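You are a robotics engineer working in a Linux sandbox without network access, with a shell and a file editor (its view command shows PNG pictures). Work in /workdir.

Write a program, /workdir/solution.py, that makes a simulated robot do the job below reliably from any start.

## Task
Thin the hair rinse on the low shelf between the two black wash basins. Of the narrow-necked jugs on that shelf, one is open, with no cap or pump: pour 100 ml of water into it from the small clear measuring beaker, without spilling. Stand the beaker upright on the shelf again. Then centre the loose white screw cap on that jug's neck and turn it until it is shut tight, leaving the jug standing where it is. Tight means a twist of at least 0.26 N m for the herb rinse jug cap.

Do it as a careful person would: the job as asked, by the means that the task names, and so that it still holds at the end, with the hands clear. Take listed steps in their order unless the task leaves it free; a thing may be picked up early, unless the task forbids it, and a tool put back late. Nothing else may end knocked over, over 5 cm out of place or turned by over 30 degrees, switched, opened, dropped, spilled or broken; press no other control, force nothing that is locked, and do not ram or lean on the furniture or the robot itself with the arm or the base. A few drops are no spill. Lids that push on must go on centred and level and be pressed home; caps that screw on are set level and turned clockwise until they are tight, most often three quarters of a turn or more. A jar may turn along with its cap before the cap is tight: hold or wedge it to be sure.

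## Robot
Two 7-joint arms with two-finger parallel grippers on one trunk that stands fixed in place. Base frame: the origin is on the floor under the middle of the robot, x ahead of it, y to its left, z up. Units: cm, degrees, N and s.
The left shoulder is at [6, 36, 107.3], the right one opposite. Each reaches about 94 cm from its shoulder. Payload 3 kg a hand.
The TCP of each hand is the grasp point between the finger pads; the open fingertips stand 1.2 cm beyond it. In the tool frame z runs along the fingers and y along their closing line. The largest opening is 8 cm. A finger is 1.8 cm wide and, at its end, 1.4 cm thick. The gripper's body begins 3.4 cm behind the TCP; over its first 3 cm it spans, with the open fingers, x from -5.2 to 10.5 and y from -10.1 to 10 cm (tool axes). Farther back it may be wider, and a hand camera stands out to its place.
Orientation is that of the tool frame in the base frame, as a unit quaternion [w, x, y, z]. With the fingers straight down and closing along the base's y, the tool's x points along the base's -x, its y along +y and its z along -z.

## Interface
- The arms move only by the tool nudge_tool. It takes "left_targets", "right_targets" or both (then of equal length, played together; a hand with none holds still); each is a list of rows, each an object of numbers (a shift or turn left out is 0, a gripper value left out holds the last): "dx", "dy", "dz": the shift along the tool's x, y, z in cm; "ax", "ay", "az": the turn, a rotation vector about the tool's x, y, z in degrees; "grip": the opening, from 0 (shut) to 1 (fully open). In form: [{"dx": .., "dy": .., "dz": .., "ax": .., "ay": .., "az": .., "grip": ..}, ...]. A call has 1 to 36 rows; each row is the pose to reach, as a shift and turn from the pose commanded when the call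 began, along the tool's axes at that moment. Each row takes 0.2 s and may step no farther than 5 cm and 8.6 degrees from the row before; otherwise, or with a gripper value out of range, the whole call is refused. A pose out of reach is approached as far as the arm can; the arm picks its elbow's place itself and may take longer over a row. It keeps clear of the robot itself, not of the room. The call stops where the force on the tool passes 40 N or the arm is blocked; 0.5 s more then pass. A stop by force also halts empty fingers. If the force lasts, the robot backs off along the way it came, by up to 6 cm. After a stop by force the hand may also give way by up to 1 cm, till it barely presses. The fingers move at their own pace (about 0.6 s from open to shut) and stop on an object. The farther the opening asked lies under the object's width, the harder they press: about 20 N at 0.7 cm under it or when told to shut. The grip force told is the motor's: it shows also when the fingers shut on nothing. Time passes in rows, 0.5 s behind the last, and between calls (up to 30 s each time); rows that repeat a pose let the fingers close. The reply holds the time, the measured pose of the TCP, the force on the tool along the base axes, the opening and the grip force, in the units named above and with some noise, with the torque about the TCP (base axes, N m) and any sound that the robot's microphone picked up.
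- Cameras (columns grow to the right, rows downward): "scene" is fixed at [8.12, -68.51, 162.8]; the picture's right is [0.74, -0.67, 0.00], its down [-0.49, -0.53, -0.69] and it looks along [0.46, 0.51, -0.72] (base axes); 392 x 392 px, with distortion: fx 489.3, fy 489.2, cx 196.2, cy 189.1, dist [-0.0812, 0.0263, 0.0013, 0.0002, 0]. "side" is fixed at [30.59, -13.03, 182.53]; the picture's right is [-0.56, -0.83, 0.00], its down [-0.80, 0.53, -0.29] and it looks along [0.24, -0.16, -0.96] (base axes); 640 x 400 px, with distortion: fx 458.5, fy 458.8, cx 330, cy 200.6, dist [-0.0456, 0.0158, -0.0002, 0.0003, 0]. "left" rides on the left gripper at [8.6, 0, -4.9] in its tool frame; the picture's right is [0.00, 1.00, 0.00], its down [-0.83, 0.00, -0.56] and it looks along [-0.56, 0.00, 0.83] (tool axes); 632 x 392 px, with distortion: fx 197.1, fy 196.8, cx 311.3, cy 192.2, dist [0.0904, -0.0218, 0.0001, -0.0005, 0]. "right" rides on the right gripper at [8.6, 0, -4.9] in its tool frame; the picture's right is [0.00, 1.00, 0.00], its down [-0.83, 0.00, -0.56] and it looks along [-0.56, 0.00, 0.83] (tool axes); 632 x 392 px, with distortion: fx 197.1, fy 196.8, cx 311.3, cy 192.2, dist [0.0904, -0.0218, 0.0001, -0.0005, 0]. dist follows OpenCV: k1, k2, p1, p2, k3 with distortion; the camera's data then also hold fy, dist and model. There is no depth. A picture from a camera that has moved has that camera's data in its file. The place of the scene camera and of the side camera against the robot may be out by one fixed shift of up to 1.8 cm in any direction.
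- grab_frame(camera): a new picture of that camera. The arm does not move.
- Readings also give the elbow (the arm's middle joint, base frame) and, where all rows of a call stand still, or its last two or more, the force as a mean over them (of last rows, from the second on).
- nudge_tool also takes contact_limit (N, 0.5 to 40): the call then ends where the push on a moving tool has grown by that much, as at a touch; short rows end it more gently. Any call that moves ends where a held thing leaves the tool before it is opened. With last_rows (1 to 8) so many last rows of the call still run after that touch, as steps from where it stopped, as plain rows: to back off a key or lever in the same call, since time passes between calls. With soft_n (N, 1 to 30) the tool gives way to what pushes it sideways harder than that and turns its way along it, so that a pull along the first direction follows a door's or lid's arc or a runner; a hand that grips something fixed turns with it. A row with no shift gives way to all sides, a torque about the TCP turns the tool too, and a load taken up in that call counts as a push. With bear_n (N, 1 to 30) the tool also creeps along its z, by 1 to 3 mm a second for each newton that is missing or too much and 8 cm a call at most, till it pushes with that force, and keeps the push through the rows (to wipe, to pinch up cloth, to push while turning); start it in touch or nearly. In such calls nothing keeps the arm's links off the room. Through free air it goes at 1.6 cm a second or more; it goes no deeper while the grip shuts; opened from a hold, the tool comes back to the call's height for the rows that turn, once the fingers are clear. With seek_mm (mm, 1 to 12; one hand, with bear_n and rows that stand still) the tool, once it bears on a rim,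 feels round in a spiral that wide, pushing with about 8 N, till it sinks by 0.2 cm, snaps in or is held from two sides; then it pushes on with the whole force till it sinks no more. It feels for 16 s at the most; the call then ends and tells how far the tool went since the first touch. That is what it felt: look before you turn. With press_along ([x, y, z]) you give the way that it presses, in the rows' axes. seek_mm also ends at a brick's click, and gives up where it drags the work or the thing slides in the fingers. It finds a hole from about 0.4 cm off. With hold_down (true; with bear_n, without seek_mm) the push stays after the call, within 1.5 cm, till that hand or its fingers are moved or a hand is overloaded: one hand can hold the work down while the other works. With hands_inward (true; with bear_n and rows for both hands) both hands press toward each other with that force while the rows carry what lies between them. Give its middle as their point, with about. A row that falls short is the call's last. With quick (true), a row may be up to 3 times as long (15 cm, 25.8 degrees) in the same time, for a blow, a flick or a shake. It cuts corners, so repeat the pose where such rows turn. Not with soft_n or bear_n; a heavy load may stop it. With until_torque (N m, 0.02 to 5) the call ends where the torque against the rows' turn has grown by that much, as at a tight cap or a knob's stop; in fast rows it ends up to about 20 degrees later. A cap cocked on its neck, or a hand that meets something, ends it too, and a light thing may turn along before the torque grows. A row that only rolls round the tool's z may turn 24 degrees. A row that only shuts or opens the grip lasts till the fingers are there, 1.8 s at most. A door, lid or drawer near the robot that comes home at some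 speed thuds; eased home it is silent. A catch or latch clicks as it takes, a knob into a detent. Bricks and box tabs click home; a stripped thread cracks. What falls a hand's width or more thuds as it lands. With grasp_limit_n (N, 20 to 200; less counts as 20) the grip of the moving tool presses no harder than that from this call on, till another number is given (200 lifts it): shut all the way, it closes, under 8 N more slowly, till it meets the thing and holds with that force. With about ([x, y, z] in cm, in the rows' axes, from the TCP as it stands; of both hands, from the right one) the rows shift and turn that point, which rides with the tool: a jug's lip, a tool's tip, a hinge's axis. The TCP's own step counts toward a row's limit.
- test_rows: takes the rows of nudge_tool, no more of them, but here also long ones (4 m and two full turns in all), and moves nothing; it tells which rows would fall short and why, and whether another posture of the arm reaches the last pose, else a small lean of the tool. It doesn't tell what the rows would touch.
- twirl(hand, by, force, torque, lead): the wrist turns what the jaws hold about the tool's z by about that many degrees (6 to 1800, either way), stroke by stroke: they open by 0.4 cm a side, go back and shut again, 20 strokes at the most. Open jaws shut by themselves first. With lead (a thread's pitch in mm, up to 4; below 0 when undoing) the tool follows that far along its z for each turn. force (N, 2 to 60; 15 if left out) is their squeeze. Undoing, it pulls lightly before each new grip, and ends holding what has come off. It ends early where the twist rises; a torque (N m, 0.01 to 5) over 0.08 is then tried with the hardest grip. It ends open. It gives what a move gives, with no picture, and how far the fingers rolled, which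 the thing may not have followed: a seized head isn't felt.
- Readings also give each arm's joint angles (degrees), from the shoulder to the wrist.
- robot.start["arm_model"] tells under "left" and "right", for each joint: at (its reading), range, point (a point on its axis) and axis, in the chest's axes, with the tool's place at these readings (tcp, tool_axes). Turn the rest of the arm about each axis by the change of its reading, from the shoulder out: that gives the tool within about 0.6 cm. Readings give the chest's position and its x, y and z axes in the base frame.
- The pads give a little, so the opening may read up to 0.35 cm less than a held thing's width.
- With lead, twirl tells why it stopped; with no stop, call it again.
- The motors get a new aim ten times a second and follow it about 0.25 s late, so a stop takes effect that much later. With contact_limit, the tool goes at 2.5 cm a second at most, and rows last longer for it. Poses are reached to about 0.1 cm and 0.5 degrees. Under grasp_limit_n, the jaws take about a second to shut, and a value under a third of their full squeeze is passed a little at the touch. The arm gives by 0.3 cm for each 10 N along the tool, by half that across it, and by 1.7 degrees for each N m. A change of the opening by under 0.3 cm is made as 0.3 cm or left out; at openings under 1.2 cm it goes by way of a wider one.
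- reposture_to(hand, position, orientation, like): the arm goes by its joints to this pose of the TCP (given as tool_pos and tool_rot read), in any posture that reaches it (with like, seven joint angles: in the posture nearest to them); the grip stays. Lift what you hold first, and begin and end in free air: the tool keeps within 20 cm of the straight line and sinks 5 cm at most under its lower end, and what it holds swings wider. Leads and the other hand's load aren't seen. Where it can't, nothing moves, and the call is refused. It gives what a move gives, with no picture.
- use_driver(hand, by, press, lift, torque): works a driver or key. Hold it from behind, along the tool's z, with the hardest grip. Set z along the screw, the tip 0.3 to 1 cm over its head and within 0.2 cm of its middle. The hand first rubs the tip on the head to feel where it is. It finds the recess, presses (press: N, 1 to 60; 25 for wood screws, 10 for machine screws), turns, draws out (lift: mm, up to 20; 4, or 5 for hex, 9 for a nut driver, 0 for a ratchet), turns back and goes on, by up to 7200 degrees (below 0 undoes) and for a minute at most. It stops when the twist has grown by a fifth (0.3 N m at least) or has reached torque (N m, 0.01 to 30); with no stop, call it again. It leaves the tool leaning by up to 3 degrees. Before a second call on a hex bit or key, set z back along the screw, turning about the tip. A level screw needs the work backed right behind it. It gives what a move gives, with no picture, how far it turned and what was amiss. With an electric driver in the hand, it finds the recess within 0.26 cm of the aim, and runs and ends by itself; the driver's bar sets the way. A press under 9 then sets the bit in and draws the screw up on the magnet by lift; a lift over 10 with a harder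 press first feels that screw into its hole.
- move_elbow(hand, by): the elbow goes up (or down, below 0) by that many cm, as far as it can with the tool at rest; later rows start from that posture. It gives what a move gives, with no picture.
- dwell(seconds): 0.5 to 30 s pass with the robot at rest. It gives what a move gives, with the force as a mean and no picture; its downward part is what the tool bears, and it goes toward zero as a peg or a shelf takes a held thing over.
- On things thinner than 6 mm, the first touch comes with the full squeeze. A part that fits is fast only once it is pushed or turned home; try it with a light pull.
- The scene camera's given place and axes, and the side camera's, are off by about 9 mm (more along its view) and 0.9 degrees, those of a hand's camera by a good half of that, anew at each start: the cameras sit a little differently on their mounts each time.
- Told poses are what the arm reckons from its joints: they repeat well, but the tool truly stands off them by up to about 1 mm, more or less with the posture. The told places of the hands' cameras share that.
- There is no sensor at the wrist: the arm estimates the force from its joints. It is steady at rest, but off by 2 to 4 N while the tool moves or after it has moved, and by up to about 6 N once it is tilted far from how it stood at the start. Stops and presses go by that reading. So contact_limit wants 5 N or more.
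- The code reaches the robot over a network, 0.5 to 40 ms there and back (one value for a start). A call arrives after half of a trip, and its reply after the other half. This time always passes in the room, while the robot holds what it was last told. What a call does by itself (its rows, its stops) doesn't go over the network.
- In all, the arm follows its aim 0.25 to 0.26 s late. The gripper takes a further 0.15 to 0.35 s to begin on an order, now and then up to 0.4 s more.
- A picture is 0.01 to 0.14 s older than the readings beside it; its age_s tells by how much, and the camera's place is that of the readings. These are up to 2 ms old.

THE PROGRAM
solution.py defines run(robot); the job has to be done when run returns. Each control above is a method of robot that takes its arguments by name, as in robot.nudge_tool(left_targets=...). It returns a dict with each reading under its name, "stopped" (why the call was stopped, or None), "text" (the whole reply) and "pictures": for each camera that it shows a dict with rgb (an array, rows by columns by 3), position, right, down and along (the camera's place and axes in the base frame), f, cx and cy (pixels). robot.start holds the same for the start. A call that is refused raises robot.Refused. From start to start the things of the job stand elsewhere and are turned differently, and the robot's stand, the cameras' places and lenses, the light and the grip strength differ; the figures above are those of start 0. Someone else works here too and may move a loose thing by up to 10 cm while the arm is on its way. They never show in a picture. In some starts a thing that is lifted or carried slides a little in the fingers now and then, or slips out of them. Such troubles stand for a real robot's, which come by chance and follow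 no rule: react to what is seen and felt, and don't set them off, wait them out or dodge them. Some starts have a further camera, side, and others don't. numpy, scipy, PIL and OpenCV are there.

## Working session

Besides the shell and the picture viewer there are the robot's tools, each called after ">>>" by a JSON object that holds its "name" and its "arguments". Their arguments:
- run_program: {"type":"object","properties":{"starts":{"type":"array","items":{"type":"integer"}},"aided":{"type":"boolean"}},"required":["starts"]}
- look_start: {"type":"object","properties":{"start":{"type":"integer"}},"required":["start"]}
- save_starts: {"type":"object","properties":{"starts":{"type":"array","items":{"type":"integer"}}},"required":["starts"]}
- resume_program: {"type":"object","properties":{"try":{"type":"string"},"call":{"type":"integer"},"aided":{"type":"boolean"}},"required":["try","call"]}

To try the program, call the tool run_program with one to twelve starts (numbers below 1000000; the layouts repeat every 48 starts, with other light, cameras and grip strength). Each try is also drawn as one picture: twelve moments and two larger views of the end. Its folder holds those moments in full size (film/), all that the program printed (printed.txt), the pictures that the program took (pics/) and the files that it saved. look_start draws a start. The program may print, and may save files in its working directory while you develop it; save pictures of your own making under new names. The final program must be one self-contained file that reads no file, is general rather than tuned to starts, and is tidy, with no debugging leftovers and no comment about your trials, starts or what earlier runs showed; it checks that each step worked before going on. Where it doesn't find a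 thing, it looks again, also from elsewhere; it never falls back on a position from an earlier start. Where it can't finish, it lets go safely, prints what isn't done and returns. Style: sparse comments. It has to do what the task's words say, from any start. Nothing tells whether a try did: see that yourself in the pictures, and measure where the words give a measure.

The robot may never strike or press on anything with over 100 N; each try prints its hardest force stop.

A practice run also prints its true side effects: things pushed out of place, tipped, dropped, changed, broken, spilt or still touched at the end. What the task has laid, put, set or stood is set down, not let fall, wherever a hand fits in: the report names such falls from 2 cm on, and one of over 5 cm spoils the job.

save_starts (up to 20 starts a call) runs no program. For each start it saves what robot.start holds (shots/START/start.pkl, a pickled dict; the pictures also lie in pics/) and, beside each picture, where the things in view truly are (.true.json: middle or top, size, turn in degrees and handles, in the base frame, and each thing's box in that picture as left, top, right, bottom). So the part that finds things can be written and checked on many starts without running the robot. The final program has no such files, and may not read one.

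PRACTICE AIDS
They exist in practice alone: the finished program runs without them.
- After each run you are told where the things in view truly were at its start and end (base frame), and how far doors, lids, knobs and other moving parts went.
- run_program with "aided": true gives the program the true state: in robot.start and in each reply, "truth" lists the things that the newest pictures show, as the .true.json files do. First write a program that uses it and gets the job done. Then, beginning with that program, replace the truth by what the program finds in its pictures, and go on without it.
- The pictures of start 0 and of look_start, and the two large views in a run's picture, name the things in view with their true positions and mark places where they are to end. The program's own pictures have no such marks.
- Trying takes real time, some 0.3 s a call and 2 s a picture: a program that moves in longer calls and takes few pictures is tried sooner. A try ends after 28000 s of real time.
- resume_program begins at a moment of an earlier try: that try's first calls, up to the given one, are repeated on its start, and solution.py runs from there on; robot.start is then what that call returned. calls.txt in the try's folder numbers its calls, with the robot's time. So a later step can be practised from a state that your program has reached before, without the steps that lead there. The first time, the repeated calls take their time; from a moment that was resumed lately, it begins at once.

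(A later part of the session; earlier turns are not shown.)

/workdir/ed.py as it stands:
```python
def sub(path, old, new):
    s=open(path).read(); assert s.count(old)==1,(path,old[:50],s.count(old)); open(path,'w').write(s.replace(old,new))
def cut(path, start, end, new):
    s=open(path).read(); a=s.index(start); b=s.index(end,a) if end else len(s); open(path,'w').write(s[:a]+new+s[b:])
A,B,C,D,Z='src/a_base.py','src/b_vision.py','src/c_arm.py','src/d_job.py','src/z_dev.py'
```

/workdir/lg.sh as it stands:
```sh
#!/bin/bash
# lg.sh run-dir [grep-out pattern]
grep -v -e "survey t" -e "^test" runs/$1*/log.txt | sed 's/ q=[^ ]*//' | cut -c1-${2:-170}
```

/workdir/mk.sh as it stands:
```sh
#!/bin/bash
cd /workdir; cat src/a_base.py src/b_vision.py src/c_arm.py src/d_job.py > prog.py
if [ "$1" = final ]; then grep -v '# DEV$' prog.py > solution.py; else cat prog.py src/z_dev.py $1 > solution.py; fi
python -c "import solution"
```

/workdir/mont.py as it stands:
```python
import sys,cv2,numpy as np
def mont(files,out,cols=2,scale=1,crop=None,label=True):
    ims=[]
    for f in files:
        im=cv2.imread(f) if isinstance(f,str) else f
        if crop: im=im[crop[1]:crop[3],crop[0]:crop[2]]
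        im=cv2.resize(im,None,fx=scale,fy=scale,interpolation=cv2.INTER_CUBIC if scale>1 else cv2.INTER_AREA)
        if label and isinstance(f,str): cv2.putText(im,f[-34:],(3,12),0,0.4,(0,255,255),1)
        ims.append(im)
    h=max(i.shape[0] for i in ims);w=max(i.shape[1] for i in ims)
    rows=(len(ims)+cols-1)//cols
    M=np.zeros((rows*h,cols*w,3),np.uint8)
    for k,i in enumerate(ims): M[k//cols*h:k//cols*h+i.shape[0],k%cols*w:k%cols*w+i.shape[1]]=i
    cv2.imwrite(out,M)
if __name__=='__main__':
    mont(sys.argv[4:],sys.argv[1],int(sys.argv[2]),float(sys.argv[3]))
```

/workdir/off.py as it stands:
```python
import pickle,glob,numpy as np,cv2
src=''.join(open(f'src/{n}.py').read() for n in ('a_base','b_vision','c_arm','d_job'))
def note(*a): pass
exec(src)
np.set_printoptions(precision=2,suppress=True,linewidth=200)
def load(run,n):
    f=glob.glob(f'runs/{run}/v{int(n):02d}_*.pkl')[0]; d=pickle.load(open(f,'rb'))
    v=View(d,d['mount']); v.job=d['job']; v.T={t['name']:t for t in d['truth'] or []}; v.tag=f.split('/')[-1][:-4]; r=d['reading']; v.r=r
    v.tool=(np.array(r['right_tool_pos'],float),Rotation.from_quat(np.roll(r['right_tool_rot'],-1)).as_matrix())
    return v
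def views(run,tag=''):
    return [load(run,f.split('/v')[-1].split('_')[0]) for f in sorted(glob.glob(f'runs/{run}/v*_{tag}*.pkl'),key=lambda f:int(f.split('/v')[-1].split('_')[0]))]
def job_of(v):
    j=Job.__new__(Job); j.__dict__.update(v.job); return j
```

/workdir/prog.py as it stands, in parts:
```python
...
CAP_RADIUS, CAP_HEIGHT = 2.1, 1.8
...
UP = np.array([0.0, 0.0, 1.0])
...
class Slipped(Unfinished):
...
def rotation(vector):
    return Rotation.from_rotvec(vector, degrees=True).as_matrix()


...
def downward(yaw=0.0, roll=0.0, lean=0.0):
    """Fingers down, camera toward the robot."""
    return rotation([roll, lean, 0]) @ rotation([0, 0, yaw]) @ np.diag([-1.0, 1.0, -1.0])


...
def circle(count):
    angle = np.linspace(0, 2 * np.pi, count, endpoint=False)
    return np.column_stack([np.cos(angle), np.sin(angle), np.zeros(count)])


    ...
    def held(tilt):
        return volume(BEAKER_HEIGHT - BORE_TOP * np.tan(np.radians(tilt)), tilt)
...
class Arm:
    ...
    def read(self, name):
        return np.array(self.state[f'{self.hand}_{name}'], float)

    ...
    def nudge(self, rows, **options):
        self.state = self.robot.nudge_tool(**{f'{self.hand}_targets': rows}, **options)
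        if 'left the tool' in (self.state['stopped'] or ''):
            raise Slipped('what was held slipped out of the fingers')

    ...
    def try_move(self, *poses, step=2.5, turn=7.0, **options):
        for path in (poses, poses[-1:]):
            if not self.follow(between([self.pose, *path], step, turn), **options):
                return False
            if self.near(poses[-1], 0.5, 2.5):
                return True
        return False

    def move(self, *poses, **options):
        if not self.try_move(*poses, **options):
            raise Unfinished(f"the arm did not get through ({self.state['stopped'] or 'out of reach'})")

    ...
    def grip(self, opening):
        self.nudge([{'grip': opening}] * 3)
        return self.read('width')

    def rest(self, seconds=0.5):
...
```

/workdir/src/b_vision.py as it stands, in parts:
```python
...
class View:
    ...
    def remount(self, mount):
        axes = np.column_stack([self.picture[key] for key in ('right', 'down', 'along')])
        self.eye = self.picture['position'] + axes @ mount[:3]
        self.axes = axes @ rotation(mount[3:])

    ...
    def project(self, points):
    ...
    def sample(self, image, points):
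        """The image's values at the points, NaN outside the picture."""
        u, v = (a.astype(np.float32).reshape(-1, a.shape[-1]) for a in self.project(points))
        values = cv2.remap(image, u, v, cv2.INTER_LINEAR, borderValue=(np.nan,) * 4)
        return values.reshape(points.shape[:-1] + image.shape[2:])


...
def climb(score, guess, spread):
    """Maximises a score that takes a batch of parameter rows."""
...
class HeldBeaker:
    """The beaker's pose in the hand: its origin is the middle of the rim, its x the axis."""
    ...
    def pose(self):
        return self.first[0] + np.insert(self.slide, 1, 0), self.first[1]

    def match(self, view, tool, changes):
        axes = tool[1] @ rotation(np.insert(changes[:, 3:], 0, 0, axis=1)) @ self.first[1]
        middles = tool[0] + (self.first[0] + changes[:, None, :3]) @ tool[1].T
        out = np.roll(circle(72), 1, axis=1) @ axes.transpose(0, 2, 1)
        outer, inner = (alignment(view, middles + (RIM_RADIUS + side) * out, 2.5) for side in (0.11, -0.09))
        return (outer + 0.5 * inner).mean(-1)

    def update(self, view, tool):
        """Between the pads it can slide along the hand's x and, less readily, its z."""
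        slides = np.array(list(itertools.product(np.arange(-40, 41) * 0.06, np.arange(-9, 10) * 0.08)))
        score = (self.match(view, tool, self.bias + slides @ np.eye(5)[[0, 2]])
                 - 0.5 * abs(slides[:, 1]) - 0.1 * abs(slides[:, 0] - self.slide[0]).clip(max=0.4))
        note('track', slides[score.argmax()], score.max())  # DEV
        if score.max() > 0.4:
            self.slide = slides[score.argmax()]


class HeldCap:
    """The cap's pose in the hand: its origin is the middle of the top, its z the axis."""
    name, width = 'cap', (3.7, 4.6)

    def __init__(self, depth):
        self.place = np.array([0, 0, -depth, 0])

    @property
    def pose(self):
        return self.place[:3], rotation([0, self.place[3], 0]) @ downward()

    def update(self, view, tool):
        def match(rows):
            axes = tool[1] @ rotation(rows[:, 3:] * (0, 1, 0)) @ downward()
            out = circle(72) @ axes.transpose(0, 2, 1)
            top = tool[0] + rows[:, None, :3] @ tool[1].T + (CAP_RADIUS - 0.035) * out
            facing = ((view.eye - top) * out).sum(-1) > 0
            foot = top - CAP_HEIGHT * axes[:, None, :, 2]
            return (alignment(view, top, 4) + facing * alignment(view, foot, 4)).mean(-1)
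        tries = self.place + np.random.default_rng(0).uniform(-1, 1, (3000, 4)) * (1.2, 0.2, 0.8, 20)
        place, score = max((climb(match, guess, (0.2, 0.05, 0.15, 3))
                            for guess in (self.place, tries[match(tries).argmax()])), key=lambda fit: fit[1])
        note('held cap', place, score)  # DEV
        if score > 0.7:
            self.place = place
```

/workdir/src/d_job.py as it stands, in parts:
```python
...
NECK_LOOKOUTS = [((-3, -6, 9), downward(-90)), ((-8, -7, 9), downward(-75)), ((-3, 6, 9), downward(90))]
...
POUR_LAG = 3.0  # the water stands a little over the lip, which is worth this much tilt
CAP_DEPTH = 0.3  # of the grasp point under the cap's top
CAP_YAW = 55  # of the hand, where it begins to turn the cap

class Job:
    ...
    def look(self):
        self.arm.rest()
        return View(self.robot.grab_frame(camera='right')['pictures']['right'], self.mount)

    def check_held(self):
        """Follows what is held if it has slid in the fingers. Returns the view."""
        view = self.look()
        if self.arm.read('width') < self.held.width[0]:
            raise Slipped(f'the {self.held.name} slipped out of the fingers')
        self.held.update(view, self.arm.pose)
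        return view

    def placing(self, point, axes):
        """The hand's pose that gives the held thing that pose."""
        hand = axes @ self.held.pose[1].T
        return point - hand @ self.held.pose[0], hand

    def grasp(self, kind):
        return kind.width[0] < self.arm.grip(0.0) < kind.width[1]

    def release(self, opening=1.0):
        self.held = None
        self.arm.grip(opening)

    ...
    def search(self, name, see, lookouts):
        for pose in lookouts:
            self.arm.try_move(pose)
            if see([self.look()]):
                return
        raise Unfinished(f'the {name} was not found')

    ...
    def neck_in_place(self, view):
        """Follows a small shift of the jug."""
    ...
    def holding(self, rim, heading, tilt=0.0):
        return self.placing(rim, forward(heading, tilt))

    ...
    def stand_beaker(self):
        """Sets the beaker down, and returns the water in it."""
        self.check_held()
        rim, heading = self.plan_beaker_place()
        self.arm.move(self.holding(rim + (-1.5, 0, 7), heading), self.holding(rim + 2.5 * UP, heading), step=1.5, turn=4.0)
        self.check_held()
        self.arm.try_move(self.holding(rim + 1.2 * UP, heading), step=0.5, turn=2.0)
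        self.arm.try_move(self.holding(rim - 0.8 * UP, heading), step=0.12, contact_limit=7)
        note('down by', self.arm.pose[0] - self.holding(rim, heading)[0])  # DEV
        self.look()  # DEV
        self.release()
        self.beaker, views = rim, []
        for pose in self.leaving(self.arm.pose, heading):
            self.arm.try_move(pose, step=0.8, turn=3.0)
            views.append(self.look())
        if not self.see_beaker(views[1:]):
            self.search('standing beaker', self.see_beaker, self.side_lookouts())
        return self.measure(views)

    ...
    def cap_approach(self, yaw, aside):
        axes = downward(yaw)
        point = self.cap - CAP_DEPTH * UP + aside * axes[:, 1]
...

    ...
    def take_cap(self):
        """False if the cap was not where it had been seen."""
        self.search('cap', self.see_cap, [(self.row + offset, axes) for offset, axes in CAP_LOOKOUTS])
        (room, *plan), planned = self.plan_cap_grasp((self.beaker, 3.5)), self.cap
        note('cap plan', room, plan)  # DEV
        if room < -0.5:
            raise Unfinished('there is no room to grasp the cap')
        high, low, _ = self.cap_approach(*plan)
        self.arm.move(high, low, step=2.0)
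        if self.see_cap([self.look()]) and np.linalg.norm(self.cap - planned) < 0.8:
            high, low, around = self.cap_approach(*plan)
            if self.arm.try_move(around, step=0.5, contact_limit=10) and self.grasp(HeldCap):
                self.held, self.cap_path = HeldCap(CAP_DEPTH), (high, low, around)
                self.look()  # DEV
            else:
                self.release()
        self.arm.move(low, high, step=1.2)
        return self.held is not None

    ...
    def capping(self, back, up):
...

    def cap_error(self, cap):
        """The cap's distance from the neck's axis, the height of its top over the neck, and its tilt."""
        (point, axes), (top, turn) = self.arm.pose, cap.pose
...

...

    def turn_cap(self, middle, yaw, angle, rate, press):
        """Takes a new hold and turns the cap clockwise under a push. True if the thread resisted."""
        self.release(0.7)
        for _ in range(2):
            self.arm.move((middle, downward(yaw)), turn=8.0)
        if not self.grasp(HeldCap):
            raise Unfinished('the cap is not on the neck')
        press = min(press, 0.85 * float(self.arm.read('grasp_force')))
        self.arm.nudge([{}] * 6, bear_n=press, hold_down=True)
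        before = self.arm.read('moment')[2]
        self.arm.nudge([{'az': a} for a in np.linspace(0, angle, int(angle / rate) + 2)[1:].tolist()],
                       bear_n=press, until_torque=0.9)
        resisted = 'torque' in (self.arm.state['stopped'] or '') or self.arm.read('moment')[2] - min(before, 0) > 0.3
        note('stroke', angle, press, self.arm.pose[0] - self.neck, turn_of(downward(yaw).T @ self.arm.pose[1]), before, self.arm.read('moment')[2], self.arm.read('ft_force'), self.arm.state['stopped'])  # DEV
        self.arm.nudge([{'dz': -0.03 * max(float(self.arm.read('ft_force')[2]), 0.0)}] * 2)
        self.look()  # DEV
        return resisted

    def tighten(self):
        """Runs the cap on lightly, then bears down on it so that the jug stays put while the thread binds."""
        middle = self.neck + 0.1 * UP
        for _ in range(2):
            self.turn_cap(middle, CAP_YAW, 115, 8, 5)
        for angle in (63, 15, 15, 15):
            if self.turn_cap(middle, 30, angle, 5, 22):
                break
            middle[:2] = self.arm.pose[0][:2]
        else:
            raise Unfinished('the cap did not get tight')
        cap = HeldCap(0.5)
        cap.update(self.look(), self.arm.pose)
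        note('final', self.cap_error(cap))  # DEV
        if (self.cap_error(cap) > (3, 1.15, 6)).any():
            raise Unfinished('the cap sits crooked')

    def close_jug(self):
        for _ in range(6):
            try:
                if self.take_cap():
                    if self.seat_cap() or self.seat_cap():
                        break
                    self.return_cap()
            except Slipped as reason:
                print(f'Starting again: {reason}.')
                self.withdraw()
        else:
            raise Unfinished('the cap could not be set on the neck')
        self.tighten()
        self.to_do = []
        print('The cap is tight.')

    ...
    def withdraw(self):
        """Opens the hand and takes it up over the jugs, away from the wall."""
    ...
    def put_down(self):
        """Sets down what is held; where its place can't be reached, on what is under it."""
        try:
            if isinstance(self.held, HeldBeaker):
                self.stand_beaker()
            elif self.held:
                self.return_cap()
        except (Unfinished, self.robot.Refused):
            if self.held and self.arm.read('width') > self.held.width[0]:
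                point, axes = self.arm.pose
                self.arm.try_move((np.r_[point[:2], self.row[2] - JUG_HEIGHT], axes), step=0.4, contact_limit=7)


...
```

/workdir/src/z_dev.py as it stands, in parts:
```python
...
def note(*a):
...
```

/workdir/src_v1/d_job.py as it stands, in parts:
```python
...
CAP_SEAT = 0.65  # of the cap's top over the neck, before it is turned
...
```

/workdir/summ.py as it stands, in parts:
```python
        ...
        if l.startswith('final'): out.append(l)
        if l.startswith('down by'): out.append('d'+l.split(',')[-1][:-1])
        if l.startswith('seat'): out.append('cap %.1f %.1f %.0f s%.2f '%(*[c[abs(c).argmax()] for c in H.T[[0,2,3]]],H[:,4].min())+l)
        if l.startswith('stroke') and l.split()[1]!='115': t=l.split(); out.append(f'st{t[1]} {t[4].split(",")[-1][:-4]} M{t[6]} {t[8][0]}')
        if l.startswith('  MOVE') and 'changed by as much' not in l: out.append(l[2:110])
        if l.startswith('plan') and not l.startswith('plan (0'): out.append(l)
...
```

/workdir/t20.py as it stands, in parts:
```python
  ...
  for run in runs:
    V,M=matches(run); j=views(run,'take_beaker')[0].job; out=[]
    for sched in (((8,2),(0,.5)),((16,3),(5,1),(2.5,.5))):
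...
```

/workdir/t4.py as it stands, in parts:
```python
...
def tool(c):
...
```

```bash
cd /workdir && grep grab runs/023_start78/calls.txt | sed -n '35,38p'; cat > mkex.py <<'E'
import pickle,sys,glob
run,n,body=sys.argv[1:4]
d=pickle.load(open(glob.glob(f'runs/{run}/v{int(n):02d}_*.pkl')[0],'rb'))
import numpy as np
J={k:(v.tolist() if hasattr(v,'tolist') else v) for k,v in d['job'].items() if k!='cap_path'}
open('ex_tmp.py','w').write(f'''
def restored(robot):
    job = Job(robot)
    job.__dict__.update({{k: np.array(v) if isinstance(v, list) and k != 'to_do' else v for k, v in {J!r}.items()}})
    return job
'''+open(body).read())
E
cat > ex11.py <<'E'
def run(robot):
    job = restored(robot); arm = job.arm
    job.held = HeldCap(0.3); job.held.place = np.array([0.26, 0.01, -0.61, 1.43])
    def truth():
        T = {t['name']: t for t in robot.grab_frame(camera='right')['truth']}
        return T['herb rinse jug']['centre'], T['herb rinse jug cap']['centre'], T['herb rinse jug cap']['tilt']
    def at(dx, dy, up):
        p, r = job.capping(0, up); return p + (dx, dy, 0), r
    for dx, dy in ((0, 0), (-.15, .15), (-.3, .3), (-.3, 0), (0, .3), (.15, .15), (-.15, -.15), (-.5, .15), (-.15, .5)):
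        arm.move(at(dx, dy, 0.65)); arm.move(at(dx, dy, 0.65))
        t0 = truth()
        arm.try_move(at(dx, dy, -1.8), step=0.15, contact_limit=6)
        print(dx, dy, t0, job.cap_error(job.held).round(2), arm.read('ft_force'), truth())
        arm.move(at(dx, dy, 0.65))
    arm.move(at(0.15, -0.15, 0.65)); arm.move(at(0.15, -0.15, 0.65))
    arm.try_move(at(0.15, -0.15, -1.8), step=0.15, contact_limit=6)
    print(job.cap_error(job.held).round(2), truth())
    arm.nudge([{}] * 4, bear_n=8, seek_mm=5)
    print([l for l in arm.state['text'].split('\n') if not l.startswith(('chest', 'left_', 'right_'))], job.cap_error(job.held).round(2), truth())
E
python mkex.py 023_start78 36 ex11.py && ./mk.sh ex_tmp.py
```

```text
126 167.2 s grab_frame
131 177.8 s grab_frame
135 185.1 s grab_frame
139 188.6 s grab_frame
```

>>> {"name": "resume_program", "arguments": {"try": "023_start78", "call": 135, "aided": true}}

```text
start 78: the program ran to its end; ended at 241 s after 60 calls; force stops 2, the hardest at 40 N; side effects: rinse jug is still touched; rinse jug/cap is still touched; picture: runs/024_start78/film.png
truly, at the start (base frame, cm): measuring beaker middle [56.8, -14.1, 70.5], turned 12.0 degrees; herb rinse jug middle [72.4, -30.8, 78.9], turned -94.0 degrees; shampoo shelf top [68.0, -27.0, 65.5], turned -90.0 degrees; shampoo pump middle [75.2, -6.2, 100.0], slid to -0.0 (shut 0.0, open 1.8); yellow scrub sponge middle [80.5, -27.8, 124.8]; left bowl tap knob middle [72.5, 12.2, 93.0], turned to 0.0 degrees (shut 0.0, open 90.0); detangler jug cap middle [72.5, -18.8, 91.7], turned -98.0 degrees; blue shampoo jug cap middle [72.5, -42.4, 91.7], turned -94.0 degrees
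truly, at the end (base frame, cm): measuring beaker middle [58.0, -12.7, 70.5], turned 24.0 degrees; herb rinse jug middle [71.4, -30.4, 79.0], turned -94.0 degrees; shampoo shelf top [68.0, -27.0, 65.5], turned -90.0 degrees; herb rinse jug cap middle [73.2, -30.7, 93.4], turned -36.0 degrees; detangler jug cap middle [72.5, -18.8, 91.7], turned -98.0 degrees; blue shampoo jug cap middle [72.5, -42.4, 91.7], turned -94.0 degrees; detangler jug middle [72.4, -18.9, 78.9], turned -98.0 degrees; blue shampoo jug middle [72.4, -42.5, 78.9], turned -94.0 degrees; shampoo pump middle [75.2, -6.2, 100.0], slid to -0.0 (shut 0.0, open 1.8); frosted mixing jar middle [58.8, -46.5, 76.5], turned -90.0 degrees; shampoo pump jug middle [76.8, -5.0, 81.1], turned -52.0 degrees; yellow scrub sponge middle [80.5, -27.8, 124.8]; drain hair strainer middle [57.3, -3.7, 67.2], turned -90.0 degrees; left bowl tap knob middle [72.5, 12.2, 93.0], turned to 0.0 degrees (shut 0.0, open 90.0)
truly, parts that move: shampoo pump slides from 0 (shut) to 18 (open) mm: -0 at the start, -0 to -0 on the way, -0 at the end; left bowl tap knob turns from 0 (shut) to 90 (open) degrees: 0 at the start, 0 to 0 on the way, 0 at the end
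0 0 ([72.4, -30.8, 78.9], [72.6, -30.6, 93.6], 2) [0.05 2.11 0.11] [-0.3 -0.8  2.1] ([72.4, -30.8, 78.9], [72.6, -30.6, 93.2], 2)
-0.15 0.15 ([72.4, -30.8, 78.9], [72.5, -30.6, 93.6], 2) [0.16 2.11 0.11] [ 0.7  1.  -0.3] ([72.4, -30.8, 78.9], [72.5, -30.5, 93.3], 2)
-0.3 0.3 ([72.4, -30.8, 78.9], [72.3, -30.3, 93.5], 2) [0.43 2.11 0.11] [1.9 1.  1.1] ([72.4, -30.8, 78.9], [72.3, -30.3, 93.3], 2)
-0.3 0 ([72.4, -30.8, 78.9], [72.4, -30.6, 93.6], 2) [0.27 0.91 0.48] [ 0.1  1.2 -0.3] ([72.2, -30.7, 78.9], [72.3, -30.6, 92.0], 0)
0 0.3 ([71.1, -30.5, 78.9], [72.6, -30.3, 93.6], 1) [0.31 2.17 0.24] [0.1 0.7 0.9] ([71.1, -30.5, 78.9], [72.6, -30.4, 93.3], 1)
0.15 0.15 ([71.1, -30.5, 78.9], [72.7, -30.5, 93.6], 1) [0.22 2.18 0.22] [0.5 1.1 0.4] ([71.1, -30.5, 78.9], [72.7, -30.5, 93.3], 1)
-0.15 -0.15 ([71.1, -30.5, 78.9], [72.4, -30.9, 93.6], 1) [0.28 2.19 0.22] [0.8 0.  0.9] ([71.1, -30.5, 78.9], [72.4, -30.9, 93.3], 1)
-0.5 0.15 ([71.1, -30.5, 78.9], [72.1, -30.5, 93.6], 1) [0.52 2.2  0.39] [0.  0.6 1.6] ([71.1, -30.5, 78.9], [72.1, -30.5, 93.3], 1)
-0.15 0.5 ([71.1, -30.5, 78.9], [72.5, -30.2, 93.6], 1) [0.46 2.19 0.22] [-0.3  0.9  0.7] ([71.1, -30.5, 78.9], [72.5, -30.2, 93.3], 1)
[0.2  2.14 0.25] ([71.1, -30.5, 78.9], [72.7, -30.8, 93.3], 1)
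['time_s: 241.4', "right joints allow a turn about the tool's z of: [190.0, -180.0]", 'the right tool went since the first touch: [0.49, 0.08, 0.11]', 'stops so far: 2, the hardest at 40 N'] [0.65 2.25 0.37] ([71.4, -30.4, 79.0], [73.2, -30.7, 93.4], 1)
```

```bash
cd /workdir && cat > t21.py <<'E'
from off import *
from mont import mont
def face(run,x=.9):
    V=views(run,'survey')[:9]; m=views(run,'take_beaker')[0].job['mount']
    y,z=np.meshgrid(np.arange(-7,7,.02),np.arange(2,-3,-.02)); P=np.dstack([0*y+x,y,z]); I=[]
    for v in V: v.remount(m); I.append(v.sample(v.colour,v.tool[0]+P@v.tool[1].T))
    return np.nan_to_num(np.median(I,0))
if __name__=='__main__':
    ims=[]
    for run in ('023_start78','023_start74','023_start75','023_start82','021_start14','020_start9','021_start19','020_start7'):
        im=(face(run)/255)**.7*255; im=im.astype(np.uint8)[...,::-1].copy()
        for z in (1,0,-1): cv2.line(im,(0,int((2-z)/.02)),(700,int((2-z)/.02)),(0,0,255),1)
        for y in (-5,-4,4,5): cv2.line(im,(int((y+7)/.02),0),(int((y+7)/.02),250),(0,0,255),1)
        cv2.putText(im,run,(280,20),0,.6,(0,255,255),1); ims.append(im)
    mont(ims,'v/a.png',2)
E
python t21.py
```

```text
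(no output)
```

View /workdir/v/a.png

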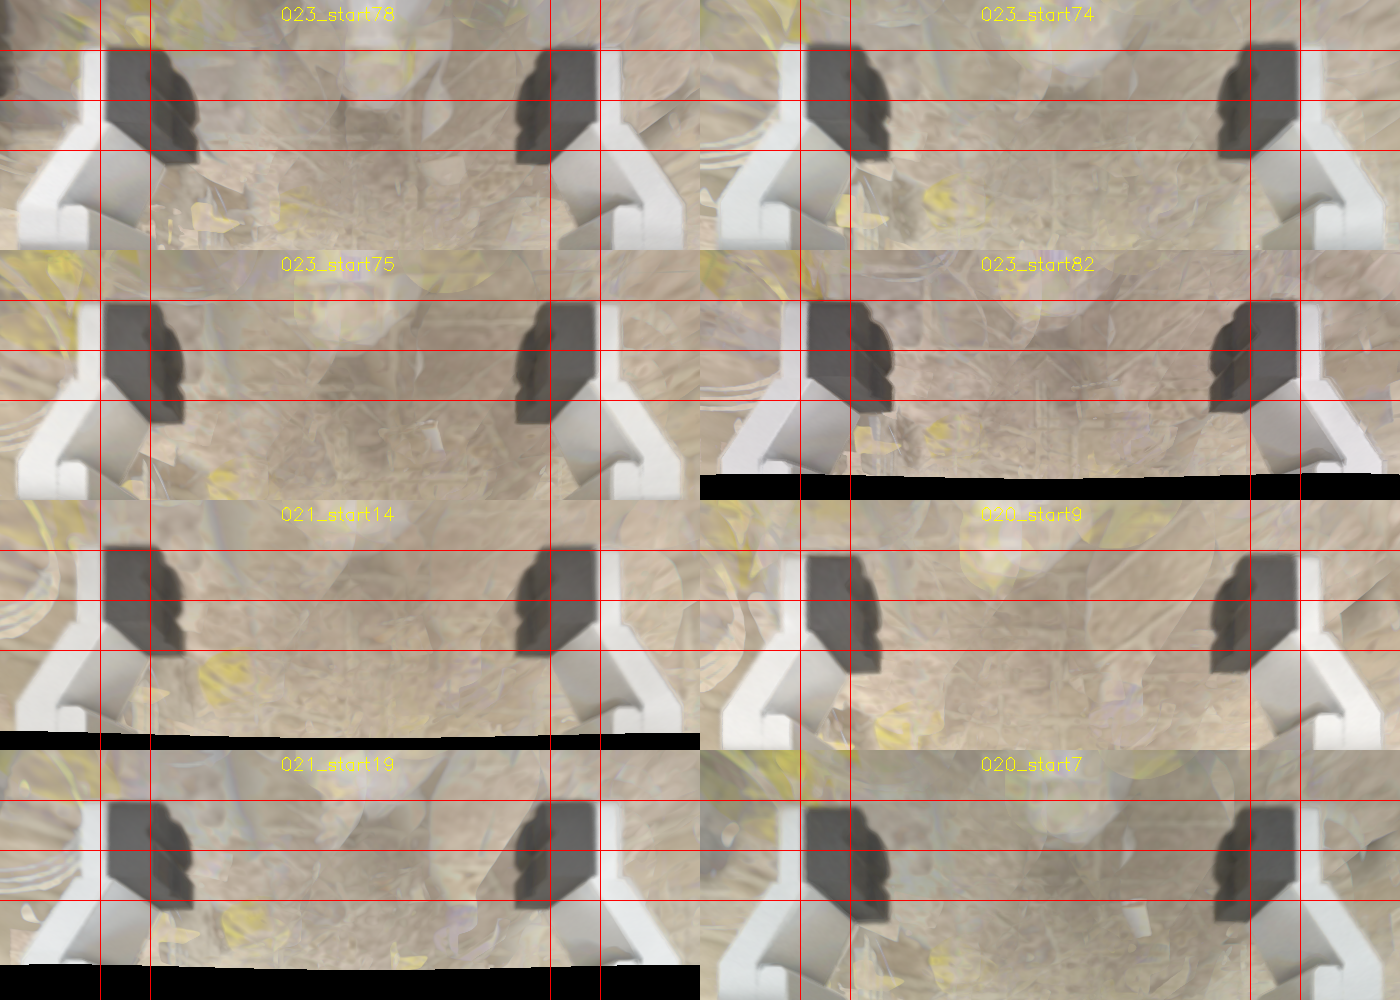

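```bash
cd /workdir && grep -e "pour t" -e "stand_beaker t" -e "take_beaker t" -e "add_water t" runs/023_start81/log.txt | cut -c1-45 | awk '{printf "%s %s %s; ", $1,$2,$4}'; echo; cat > t22.py <<'E'
from off import *
from mont import mont
import sys
ims=[]
for n in sys.argv[2:]:
    v=load(sys.argv[1],n); h=v.picture['held']; im=cv2.resize(v.picture['rgb'][70:392,140:480,::-1],None,fx=1.45,fy=1.45,interpolation=cv2.INTER_CUBIC).copy()
    if h:
        H=HeldBeaker.__new__(HeldBeaker); H.__dict__.update(h[0]); H.update(v,v.tool); T=v.tool
        def draw(c,col):
            P=T[0]+(H.first[0]+c[:3])@T[1].T+3.4*np.roll(circle(36),1,axis=1)@(T[1]@rotation(np.r_[0,c[3:]])@H.first[1]).T
            for a,c in zip(*v.project(P)): cv2.circle(im,(int((a-140+.5)*1.45),int((c-70+.5)*1.45)),1,col,-1)
        draw(H.bias+H.slide@np.eye(5)[[0,2]],(0,0,255))
        R=np.random.default_rng(0).uniform(-1,1,(20000,3))*(2.6,1.3,16); f=lambda r:H.match(v,T,H.bias+r@np.eye(5)[[0,2,3]])
        b,s=climb(f,R[f(R).argmax()],(.1,.1,1.5)); draw(H.bias+b@np.eye(5)[[0,2,3]],(0,255,0)); print(n,H.bias,H.slide,b,round(s,2))
    ims.append(im)
mont(ims,'v/a.png',3)
E
python t22.py 023_start81 13 16 19 24 26 27
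```

```text
[9 take_beaker w=8.01; [10 take_beaker w=8.01; [11 take_beaker w=8.01; [12 take_beaker w=6.36; [13 add_water w=6.36; [14 pour w=6.27; [15 pour w=6.18; [16 pour w=6.18; [17 pour w=6.18; [18 pour w=6.18; [19 pour w=6.15; [20 pour w=6.15; [21 pour w=6.15; [22 pour w=6.12; [23 pour w=6.12; [24 pour w=6.03; [25 pour w=6.03; [26 stand_beaker w=5.94; [27 stand_beaker w=5.88; [28 stand_beaker w=5.88; [29 stand_beaker w=7.98; [30 stand_beaker w=7.98; 
13 [0.04 0.03 0.11 1.51 0.56] [-0.06  0.  ] [-0.05 -0.01  0.15] 1.24
16 [0.04 0.03 0.11 1.51 0.56] [0.   0.24] [ 0.05  0.38 -2.42] 0.91
19 [0.04 0.03 0.11 1.51 0.56] [0.   0.48] [ 0.03  0.55 -1.33] 0.86
24 [0.04 0.03 0.11 1.51 0.56] [0.66 0.56] [ 0.7   0.54 -0.86] 0.84
26 [0.04 0.03 0.11 1.51 0.56] [0.9 0. ] [ 1.28  0.6  -2.08] 0.76
27 [0.04 0.03 0.11 1.51 0.56] [0.9 0. ] [ 1.85  0.59 -2.56] 0.82
```

View /workdir/v/a.png

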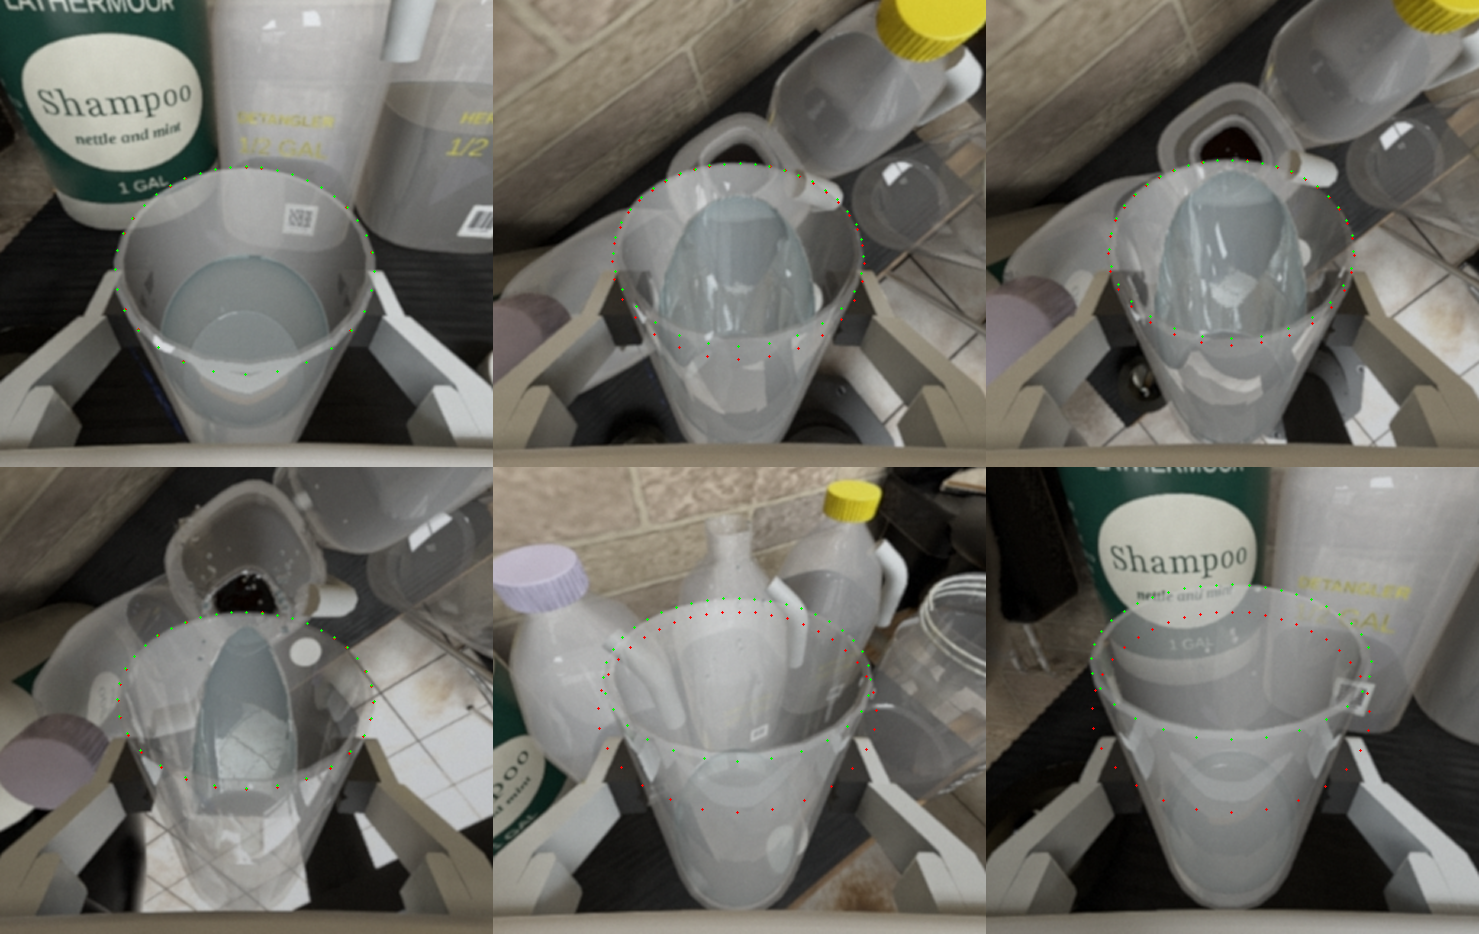

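```bash
cd /workdir && python - <<'E'
from ed import *
cut(B,'        slides = np.array(list(','class HeldCap','''        slides = np.array(list(itertools.product(np.arange(-45, 46) * 0.06, np.arange(-9, 13) * 0.08)))
        score = self.match(view, tool, self.bias + slides @ np.eye(5)[[0, 2]])
        best = np.argmax(score - 0.15 * abs(slides[:, 1]) - 0.12 * abs(slides - self.slide).clip(max=0.4).sum(1))
        note('track', slides[best], score[best])  # DEV
        if score[best] > 0.45:
            self.slide = slides[best]


''')
sub(B,"        self.place = np.array([0, 0, -depth, 0])\n","        self.place, self.seen = np.array([0, 0, -depth, 0]), False\n")
sub(B,"""        if score > 0.7:
            self.place = place
""","""        if score > 0.7 and (not self.seen or (abs(place - self.place) > (0.3, 0.3, 0.3, 4)).any()):
            self.place, self.seen = place * (1, 0, 1, abs(place[3]) > 3), True
""")
sub(B,"    def update(self, view, tool):\n        def match(rows):","    def update(self, view, tool):\n        \"\"\"The place is the top's x, y and z, and a tilt about the line between the fingers.\"\"\"\n        def match(rows):")
sub(C,"""        self.nudge([{'grip': opening}] * 3)
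        return self.read('width')
""","""        for _ in range(2):
            self.nudge([{'grip': opening}] * 3)
            if not self.state['stopped']:
                break

    def holds(self, least, most):
        return least < self.read('width') < most and self.read('grasp_force') > 5

    def ease(self, gap=0.0):
        \"\"\"Draws the tool back by as much as the arm gives under its push, and by the gap.\"\"\"
        self.nudge([{'dz': -0.03 * max(float(self.read('ft_force')[2]), 0.0) - gap}] * 2)
""")
sub(D,"        if self.arm.read('width') < self.held.width[0]:\n","        if not self.arm.holds(*self.held.width):\n")
sub(D,"        return kind.width[0] < self.arm.grip(0.0) < kind.width[1]\n","        self.arm.grip(0.0)\n        return self.arm.holds(*kind.width)\n")
sub(D,"if self.held and self.arm.read('width') > self.held.width[0]:","if self.held and self.arm.holds(*self.held.width):")
sub(D,"        self.arm.nudge([{'dz': -0.03 * max(float(self.arm.read('ft_force')[2]), 0.0)}] * 2)\n","        self.arm.ease()\n")
sub(D,"self.holding(rim - 0.8 * UP, heading), step=0.12","self.holding(rim - 1.8 * UP, heading), step=0.13")
sub(D,"CAP_DEPTH = 0.3  # of the grasp point under the cap's top\n","CAP_DEPTH = 0.35  # of the grasp point under the cap's top\nCAP_SEAT = 0.7  # of the cap's top over the neck, before it is turned\n")
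cut(D,"            high, low, around = self.cap_approach(*plan)\n","    def turn_cap(",'''            high, low, (point, axes) = self.cap_approach(*plan)
            self.arm.try_move((point + 0.8 * UP, axes), step=0.5, contact_limit=10)
            self.arm.try_move((point - 1.0 * UP, axes), step=0.1, contact_limit=6)
            on_shelf = abs(self.arm.pose[0][2] - point[2]) < 0.8
            note('touch', self.arm.pose[0] - point, self.arm.read('ft_force'))  # DEV
            self.arm.ease(0.2)
            note('eased', self.arm.pose[0] - point, self.arm.read('ft_force'))  # DEV
            if on_shelf and self.grasp(HeldCap):
                self.held, self.cap_path = HeldCap(CAP_DEPTH), (high, low, (point, axes))
                self.look()  # DEV
            else:
                self.release()
        self.arm.move(low, high, step=1.2)
        return self.held is not None

    def return_cap(self):
        high, low, (point, axes) = self.cap_path
        self.arm.move(high, low, step=1.5)
        self.arm.try_move((point - 1.0 * UP, axes), step=0.25, contact_limit=7)
        self.arm.ease(0.1)
        self.release()
        self.arm.move(low, high, step=1.5)

    def capping(self, offset):
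        return self.placing(self.neck + offset + CAP_HEIGHT * UP, rotation(CAP_YAW * UP))

    def cap_pose(self, cap):
        point, axes = self.arm.pose
        return point + axes @ cap.pose[0], axes @ cap.pose[1]

    def seat_cap(self):
        """Feels round the rim till the cap sinks onto the neck. False if it doesn't, or lies askew in the fingers."""
        lookouts = [(self.neck + offset, axes) for offset, axes in NECK_LOOKOUTS]
        self.arm.move(lookouts[0])
        if not self.neck_in_place(self.check_held()):
            self.search('open jug', self.see_neck, lookouts)
        if not self.held.seen or (abs(self.held.place) > (0.9, 0.5, 1.0, 10)).any():
            return False
        self.arm.move(self.capping((-3, 0, 2.4)), self.capping(0.65 * UP), step=1.0)
        for aside in np.vstack([0 * UP, 0.2 * circle(6), 0.4 * circle(12)]) @ downward(CAP_YAW).T:
            self.check_held()
            self.arm.move(self.capping(aside + 0.65 * UP))
            self.arm.try_move(self.capping(aside - 1.9 * UP), step=0.15, contact_limit=6)
            top, _ = self.cap_pose(self.held)
            note('seat', top - self.neck)  # DEV
            if abs(top[2] - self.neck[2] - CAP_SEAT) < 0.6:
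                self.neck = top - CAP_SEAT * UP
                self.look()  # DEV
                return True
            self.arm.move(self.capping(aside + 0.65 * UP))
        self.arm.move(self.capping((-3, 0, 2.4)), step=1.0)
        return False

''')
sub(D,"""        note('final', self.cap_error(cap))  # DEV
        if (self.cap_error(cap) > (3, 1.15, 6)).any():
""","""        top, axes = self.cap_pose(cap)
        note('final', top - self.neck, np.degrees(np.arccos(min(axes[2, 2], 1))))  # DEV
        if top[2] > self.neck[2] + CAP_SEAT + 0.3 or axes[2, 2] < np.cos(np.radians(7)):
""")
sub(D,"self.seat_cap() or self.seat_cap()","self.seat_cap()")
sub('summ.py',"        if l.startswith('down by')","        if l.startswith(('touch','eased')): out.append(l[0]+l.split()[1].split(',')[-1][:-1]+'/'+l.split(',')[-1][:-4])\n        if l.startswith('down by')")
sub('summ.py',"if l.startswith('  MOVE') and 'changed by as much' not in l:","if l.startswith('  MOVE') and 'changed by as much' not in l and not l.endswith(('[]',\"N']\")):")
E
./mk.sh; cat > ex12.py <<'E'
def run(robot):
    job = restored(robot)
    job.close_jug(); job.withdraw()
E
grep grab runs/023_start78/calls.txt | sed -n '31p'; python mkex.py 023_start78 30 ex12.py && ./mk.sh ex_tmp.py
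```

```text
108 137.0 s grab_frame
```

>>> {"name": "resume_program", "arguments": {"try": "023_start78", "call": 108, "aided": true}}

```text
start 78: the program ran to its end; ended at 229 s after 58 calls; force stops 0; side effects: none; picture: runs/025_start78/film.png
truly, at the start (base frame, cm): measuring beaker middle [56.8, -14.1, 70.5], turned 12.0 degrees; herb rinse jug middle [72.4, -30.8, 78.9], turned -94.0 degrees; shampoo shelf top [68.0, -27.0, 65.5], turned -90.0 degrees; shampoo pump middle [75.2, -6.2, 100.0], slid to -0.0 (shut 0.0, open 1.8); yellow scrub sponge middle [80.5, -27.8, 124.8]; left bowl tap knob middle [72.5, 12.2, 93.0], turned to 0.0 degrees (shut 0.0, open 90.0); detangler jug cap middle [72.5, -18.8, 91.7], turned -98.0 degrees; blue shampoo jug cap middle [72.5, -42.4, 91.7], turned -94.0 degrees
truly, at the end (base frame, cm): measuring beaker middle [58.0, -12.7, 70.5], turned 24.0 degrees; herb rinse jug middle [72.8, -30.8, 78.9], turned -103.0 degrees; shampoo shelf top [68.0, -27.0, 65.5], turned -90.0 degrees; herb rinse jug cap middle [72.9, -30.7, 91.7], turned 46.0 degrees; blue shampoo jug cap middle [72.5, -42.4, 91.7], turned -94.0 degrees; detangler jug cap middle [72.5, -18.8, 91.7], turned -98.0 degrees; shampoo pump middle [75.2, -6.2, 100.0], slid to -0.0 (shut 0.0, open 1.8); detangler jug middle [72.4, -18.9, 78.9], turned -98.0 degrees; blue shampoo jug middle [72.4, -42.5, 78.9], turned -94.0 degrees; frosted mixing jar middle [58.8, -46.5, 76.5], turned -90.0 degrees; yellow scrub sponge middle [80.5, -27.8, 124.8]; shampoo pump jug middle [76.8, -5.0, 81.1], turned -52.0 degrees; drain hair strainer middle [57.3, -3.7, 67.2], turned -90.0 degrees
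truly, parts that move: shampoo pump slides from 0 (shut) to 18 (open) mm: -0 at the start, -0 to -0 on the way, -0 at the end; left bowl tap knob turns from 0 (shut) to 90 (open) degrees: 0 at the start, 0 to 0 on the way, 0 at the end
The cap is tight.
```

```bash
cd /workdir && ./lg.sh 025 170 | grep -v "changed by\|force on the" | sed 's/B\[[^ ]* //'
```

```text
  [0 take_cap t=138.7 w=8.01 g=0.0 J[72.4,-30.8,78.9]/-94/0 C[58.0,-29.0,66.4]/-90/0
cap [58.02,-29.13,66.95] 0.93
cap plan 1.36 [0, 0.7]
  [1 take_cap t=145.0 w=8.01 g=0.0 J[72.4,-30.8,78.9]/-94/0 C[58.0,-29.0,66.4]/-90/0
cap [58.15,-29.15,66.95] 0.74
touch [0.07,0.01,0.14] [0.20,-0.20,0.30]
eased [0.07,-0.04,0.32] [1.40,1.50,-1.10]
  [2 take_cap t=154.1 w=4.12 g=42.0 J[72.4,-30.8,78.9]/-94/0 C[58.0,-28.4,66.5]/-90/0
  [3 seat_cap t=164.5 w=4.12 g=42.2 J[72.4,-30.8,78.9]/-94/0 C[69.6,-36.5,100.5]/-179/0
held cap [0.20,0.02,-0.24,0.90] 0.99
neck check [-0.03,0.01,0.00,-4.33] 0.71
  [4 seat_cap t=172.0 w=4.12 g=41.2 J[72.4,-30.8,78.9]/-94/0 C[72.5,-30.7,93.7]/-35/0
held cap [0.30,0.02,-0.35,1.03] 1.09
seat [-0.02,0.01,0.78]
  [5 seat_cap t=177.5 w=4.12 g=41.4 J[72.4,-30.8,78.9]/-94/0 C[72.5,-30.7,92.0]/-35/0
stroke 115 5 [-0.04,0.01,-0.05] [-0.12,-0.06,115.00] 0.06 0.26 [-2.20,-0.30,4.60] None
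  [6 turn_cap t=189.1 w=4.12 g=41.7 J[72.4,-30.7,78.9]/-94/0 C[72.5,-30.7,91.9]/-150/0
stroke 115 5 [0.07,-0.02,0.12] [0.00,-0.30,115.10] 0.01 0.16 [-2.30,-0.60,6.10] None
  [7 turn_cap t=203.9 w=4.06 g=41.4 J[72.4,-30.7,78.9]/-94/0 C[72.5,-30.7,91.8]/95/0
stroke 63 22 [0.36,0.04,-0.17] [-0.01,-0.87,60.60] 0.12 0.28 [-1.00,-1.10,-0.10] stopped in row 13 (right hand): the torque grew by the amount asked; the commanded pose i
  [8 turn_cap t=220.3 w=4.09 g=40.8 J[72.8,-30.8,78.9]/-104/0 C[72.9,-30.7,91.7]/45/0
  [9 tighten t=221.3 w=4.09 g=40.6 J[72.8,-30.8,78.9]/-104/0 C[72.9,-30.7,91.7]/46/0
held cap [-0.09,0.04,-0.62,1.92] 0.94
final [0.42,-0.01,0.46] 0.95
  [10 withdraw t=228.8 w=7.98 g=0.1 J[72.8,-30.8,78.9]/-103/0 C[72.9,-30.7,91.7]/46/0
```

```bash
cd /workdir && cat > ex12.py <<'E'
def run(robot):
    job = restored(robot)
    old = job.neck_in_place
    def wrong(view):
        ok = old(view); job.neck = job.neck + (0.27, -0.19, 0); return ok
    job.neck_in_place = wrong
    job.close_jug(); job.withdraw()
E
python mkex.py 023_start78 30 ex12.py && ./mk.sh ex_tmp.py
```

```text
(no output)
```

>>> {"name": "resume_program", "arguments": {"try": "023_start78", "call": 108, "aided": true}}

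```text
start 78: the program crashed; ended at 139 s after 3 calls; force stops 0; side effects: none; picture: runs/026_start78/film.png
truly, at the start (base frame, cm): measuring beaker middle [56.8, -14.1, 70.5], turned 12.0 degrees; herb rinse jug middle [72.4, -30.8, 78.9], turned -94.0 degrees; shampoo shelf top [68.0, -27.0, 65.5], turned -90.0 degrees; shampoo pump middle [75.2, -6.2, 100.0], slid to -0.0 (shut 0.0, open 1.8); yellow scrub sponge middle [80.5, -27.8, 124.8]; left bowl tap knob middle [72.5, 12.2, 93.0], turned to 0.0 degrees (shut 0.0, open 90.0); detangler jug cap middle [72.5, -18.8, 91.7], turned -98.0 degrees; blue shampoo jug cap middle [72.5, -42.4, 91.7], turned -94.0 degrees
truly, at the end (base frame, cm): measuring beaker middle [58.0, -12.7, 70.5], turned 24.0 degrees; herb rinse jug middle [72.4, -30.8, 78.9], turned -94.0 degrees; shampoo shelf top [68.0, -27.0, 65.5], turned -90.0 degrees; blue shampoo jug cap middle [72.5, -42.4, 91.7], turned -94.0 degrees; detangler jug cap middle [72.5, -18.8, 91.7], turned -98.0 degrees; shampoo pump middle [75.2, -6.2, 100.0], slid to -0.0 (shut 0.0, open 1.8); detangler jug middle [72.4, -18.9, 78.9], turned -98.0 degrees; blue shampoo jug middle [72.4, -42.5, 78.9], turned -94.0 degrees; yellow scrub sponge middle [80.5, -27.8, 124.8]; frosted mixing jar middle [58.8, -46.5, 76.5], turned -90.0 degrees; herb rinse jug cap middle [58.0, -29.0, 66.4], turned -90.0 degrees; shampoo pump jug middle [76.8, -5.0, 81.1], turned -52.0 degrees; drain hair strainer middle [57.3, -3.7, 67.2], turned -90.0 degrees; left bowl tap knob middle [72.5, 12.2, 93.0], turned to 0.0 degrees (shut 0.0, open 90.0)
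truly, parts that move: shampoo pump slides from 0 (shut) to 18 (open) mm: -0 at the start, -0 to -0 on the way, -0 at the end; left bowl tap knob turns from 0 (shut) to 90 (open) degrees: 0 at the start, 0 to 0 on the way, 0 at the end
Traceback (most recent call last):
  File "solution.py", line 995, in run
    job.close_jug(); job.withdraw()
    ~~~~~~~~~~~~~^^
  File "solution.py", line 903, in close_jug
    if self.take_cap():
       ~~~~~~~~~~~~~^^
  File "solution.py", line 803, in take_cap
    self.search('cap', self.see_cap, [(self.row + offset, axes) for offset, axes in CAP_LOOKOUTS])
    ~~~~~~~~~~~^^^^^^^^^^^^^^^^^^^^^^^^^^^^^^^^^^^^^^^^^^^^^^^^^^^^^^^^^^^^^^^^^^^^^^^^^^^^^^^^^^^
  File "solution.py", line 581, in search
    if see([self.look()]):
            ~~~~~~~~~^^
  File "solution.py", line 969, in _dev_look
    pickle.dump(dict(pic, reading={k: v for k, v in self.arm.state.items() if k != 'pictures'}, truth=r.get('truth'), mount=self.mount,
    ~~~~~~~~~~~^^^^^^^^^^^^^^^^^^^^^^^^^^^^^^^^^^^^^^^^^^^^^^^^^^^^^^^^^^^^^^^^^^^^^^^^^^^^^^^^^^^^^^^^^^^^^^^^^^^^^^^^^^^^^^^^^^^^^^^^
AttributeError: Can't get local object 'run.<locals>.wrong'
```

```bash
cd /workdir && ./lg.sh 026 170 | grep -v "changed by\|force on the\|held cap" | sed 's/B\[[^ ]* //' | sed -n '/neck check/,$p' | cut -c1-110; ./mk.sh
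```

```text
grep: runs/026*/log.txt: No such file or directory
```

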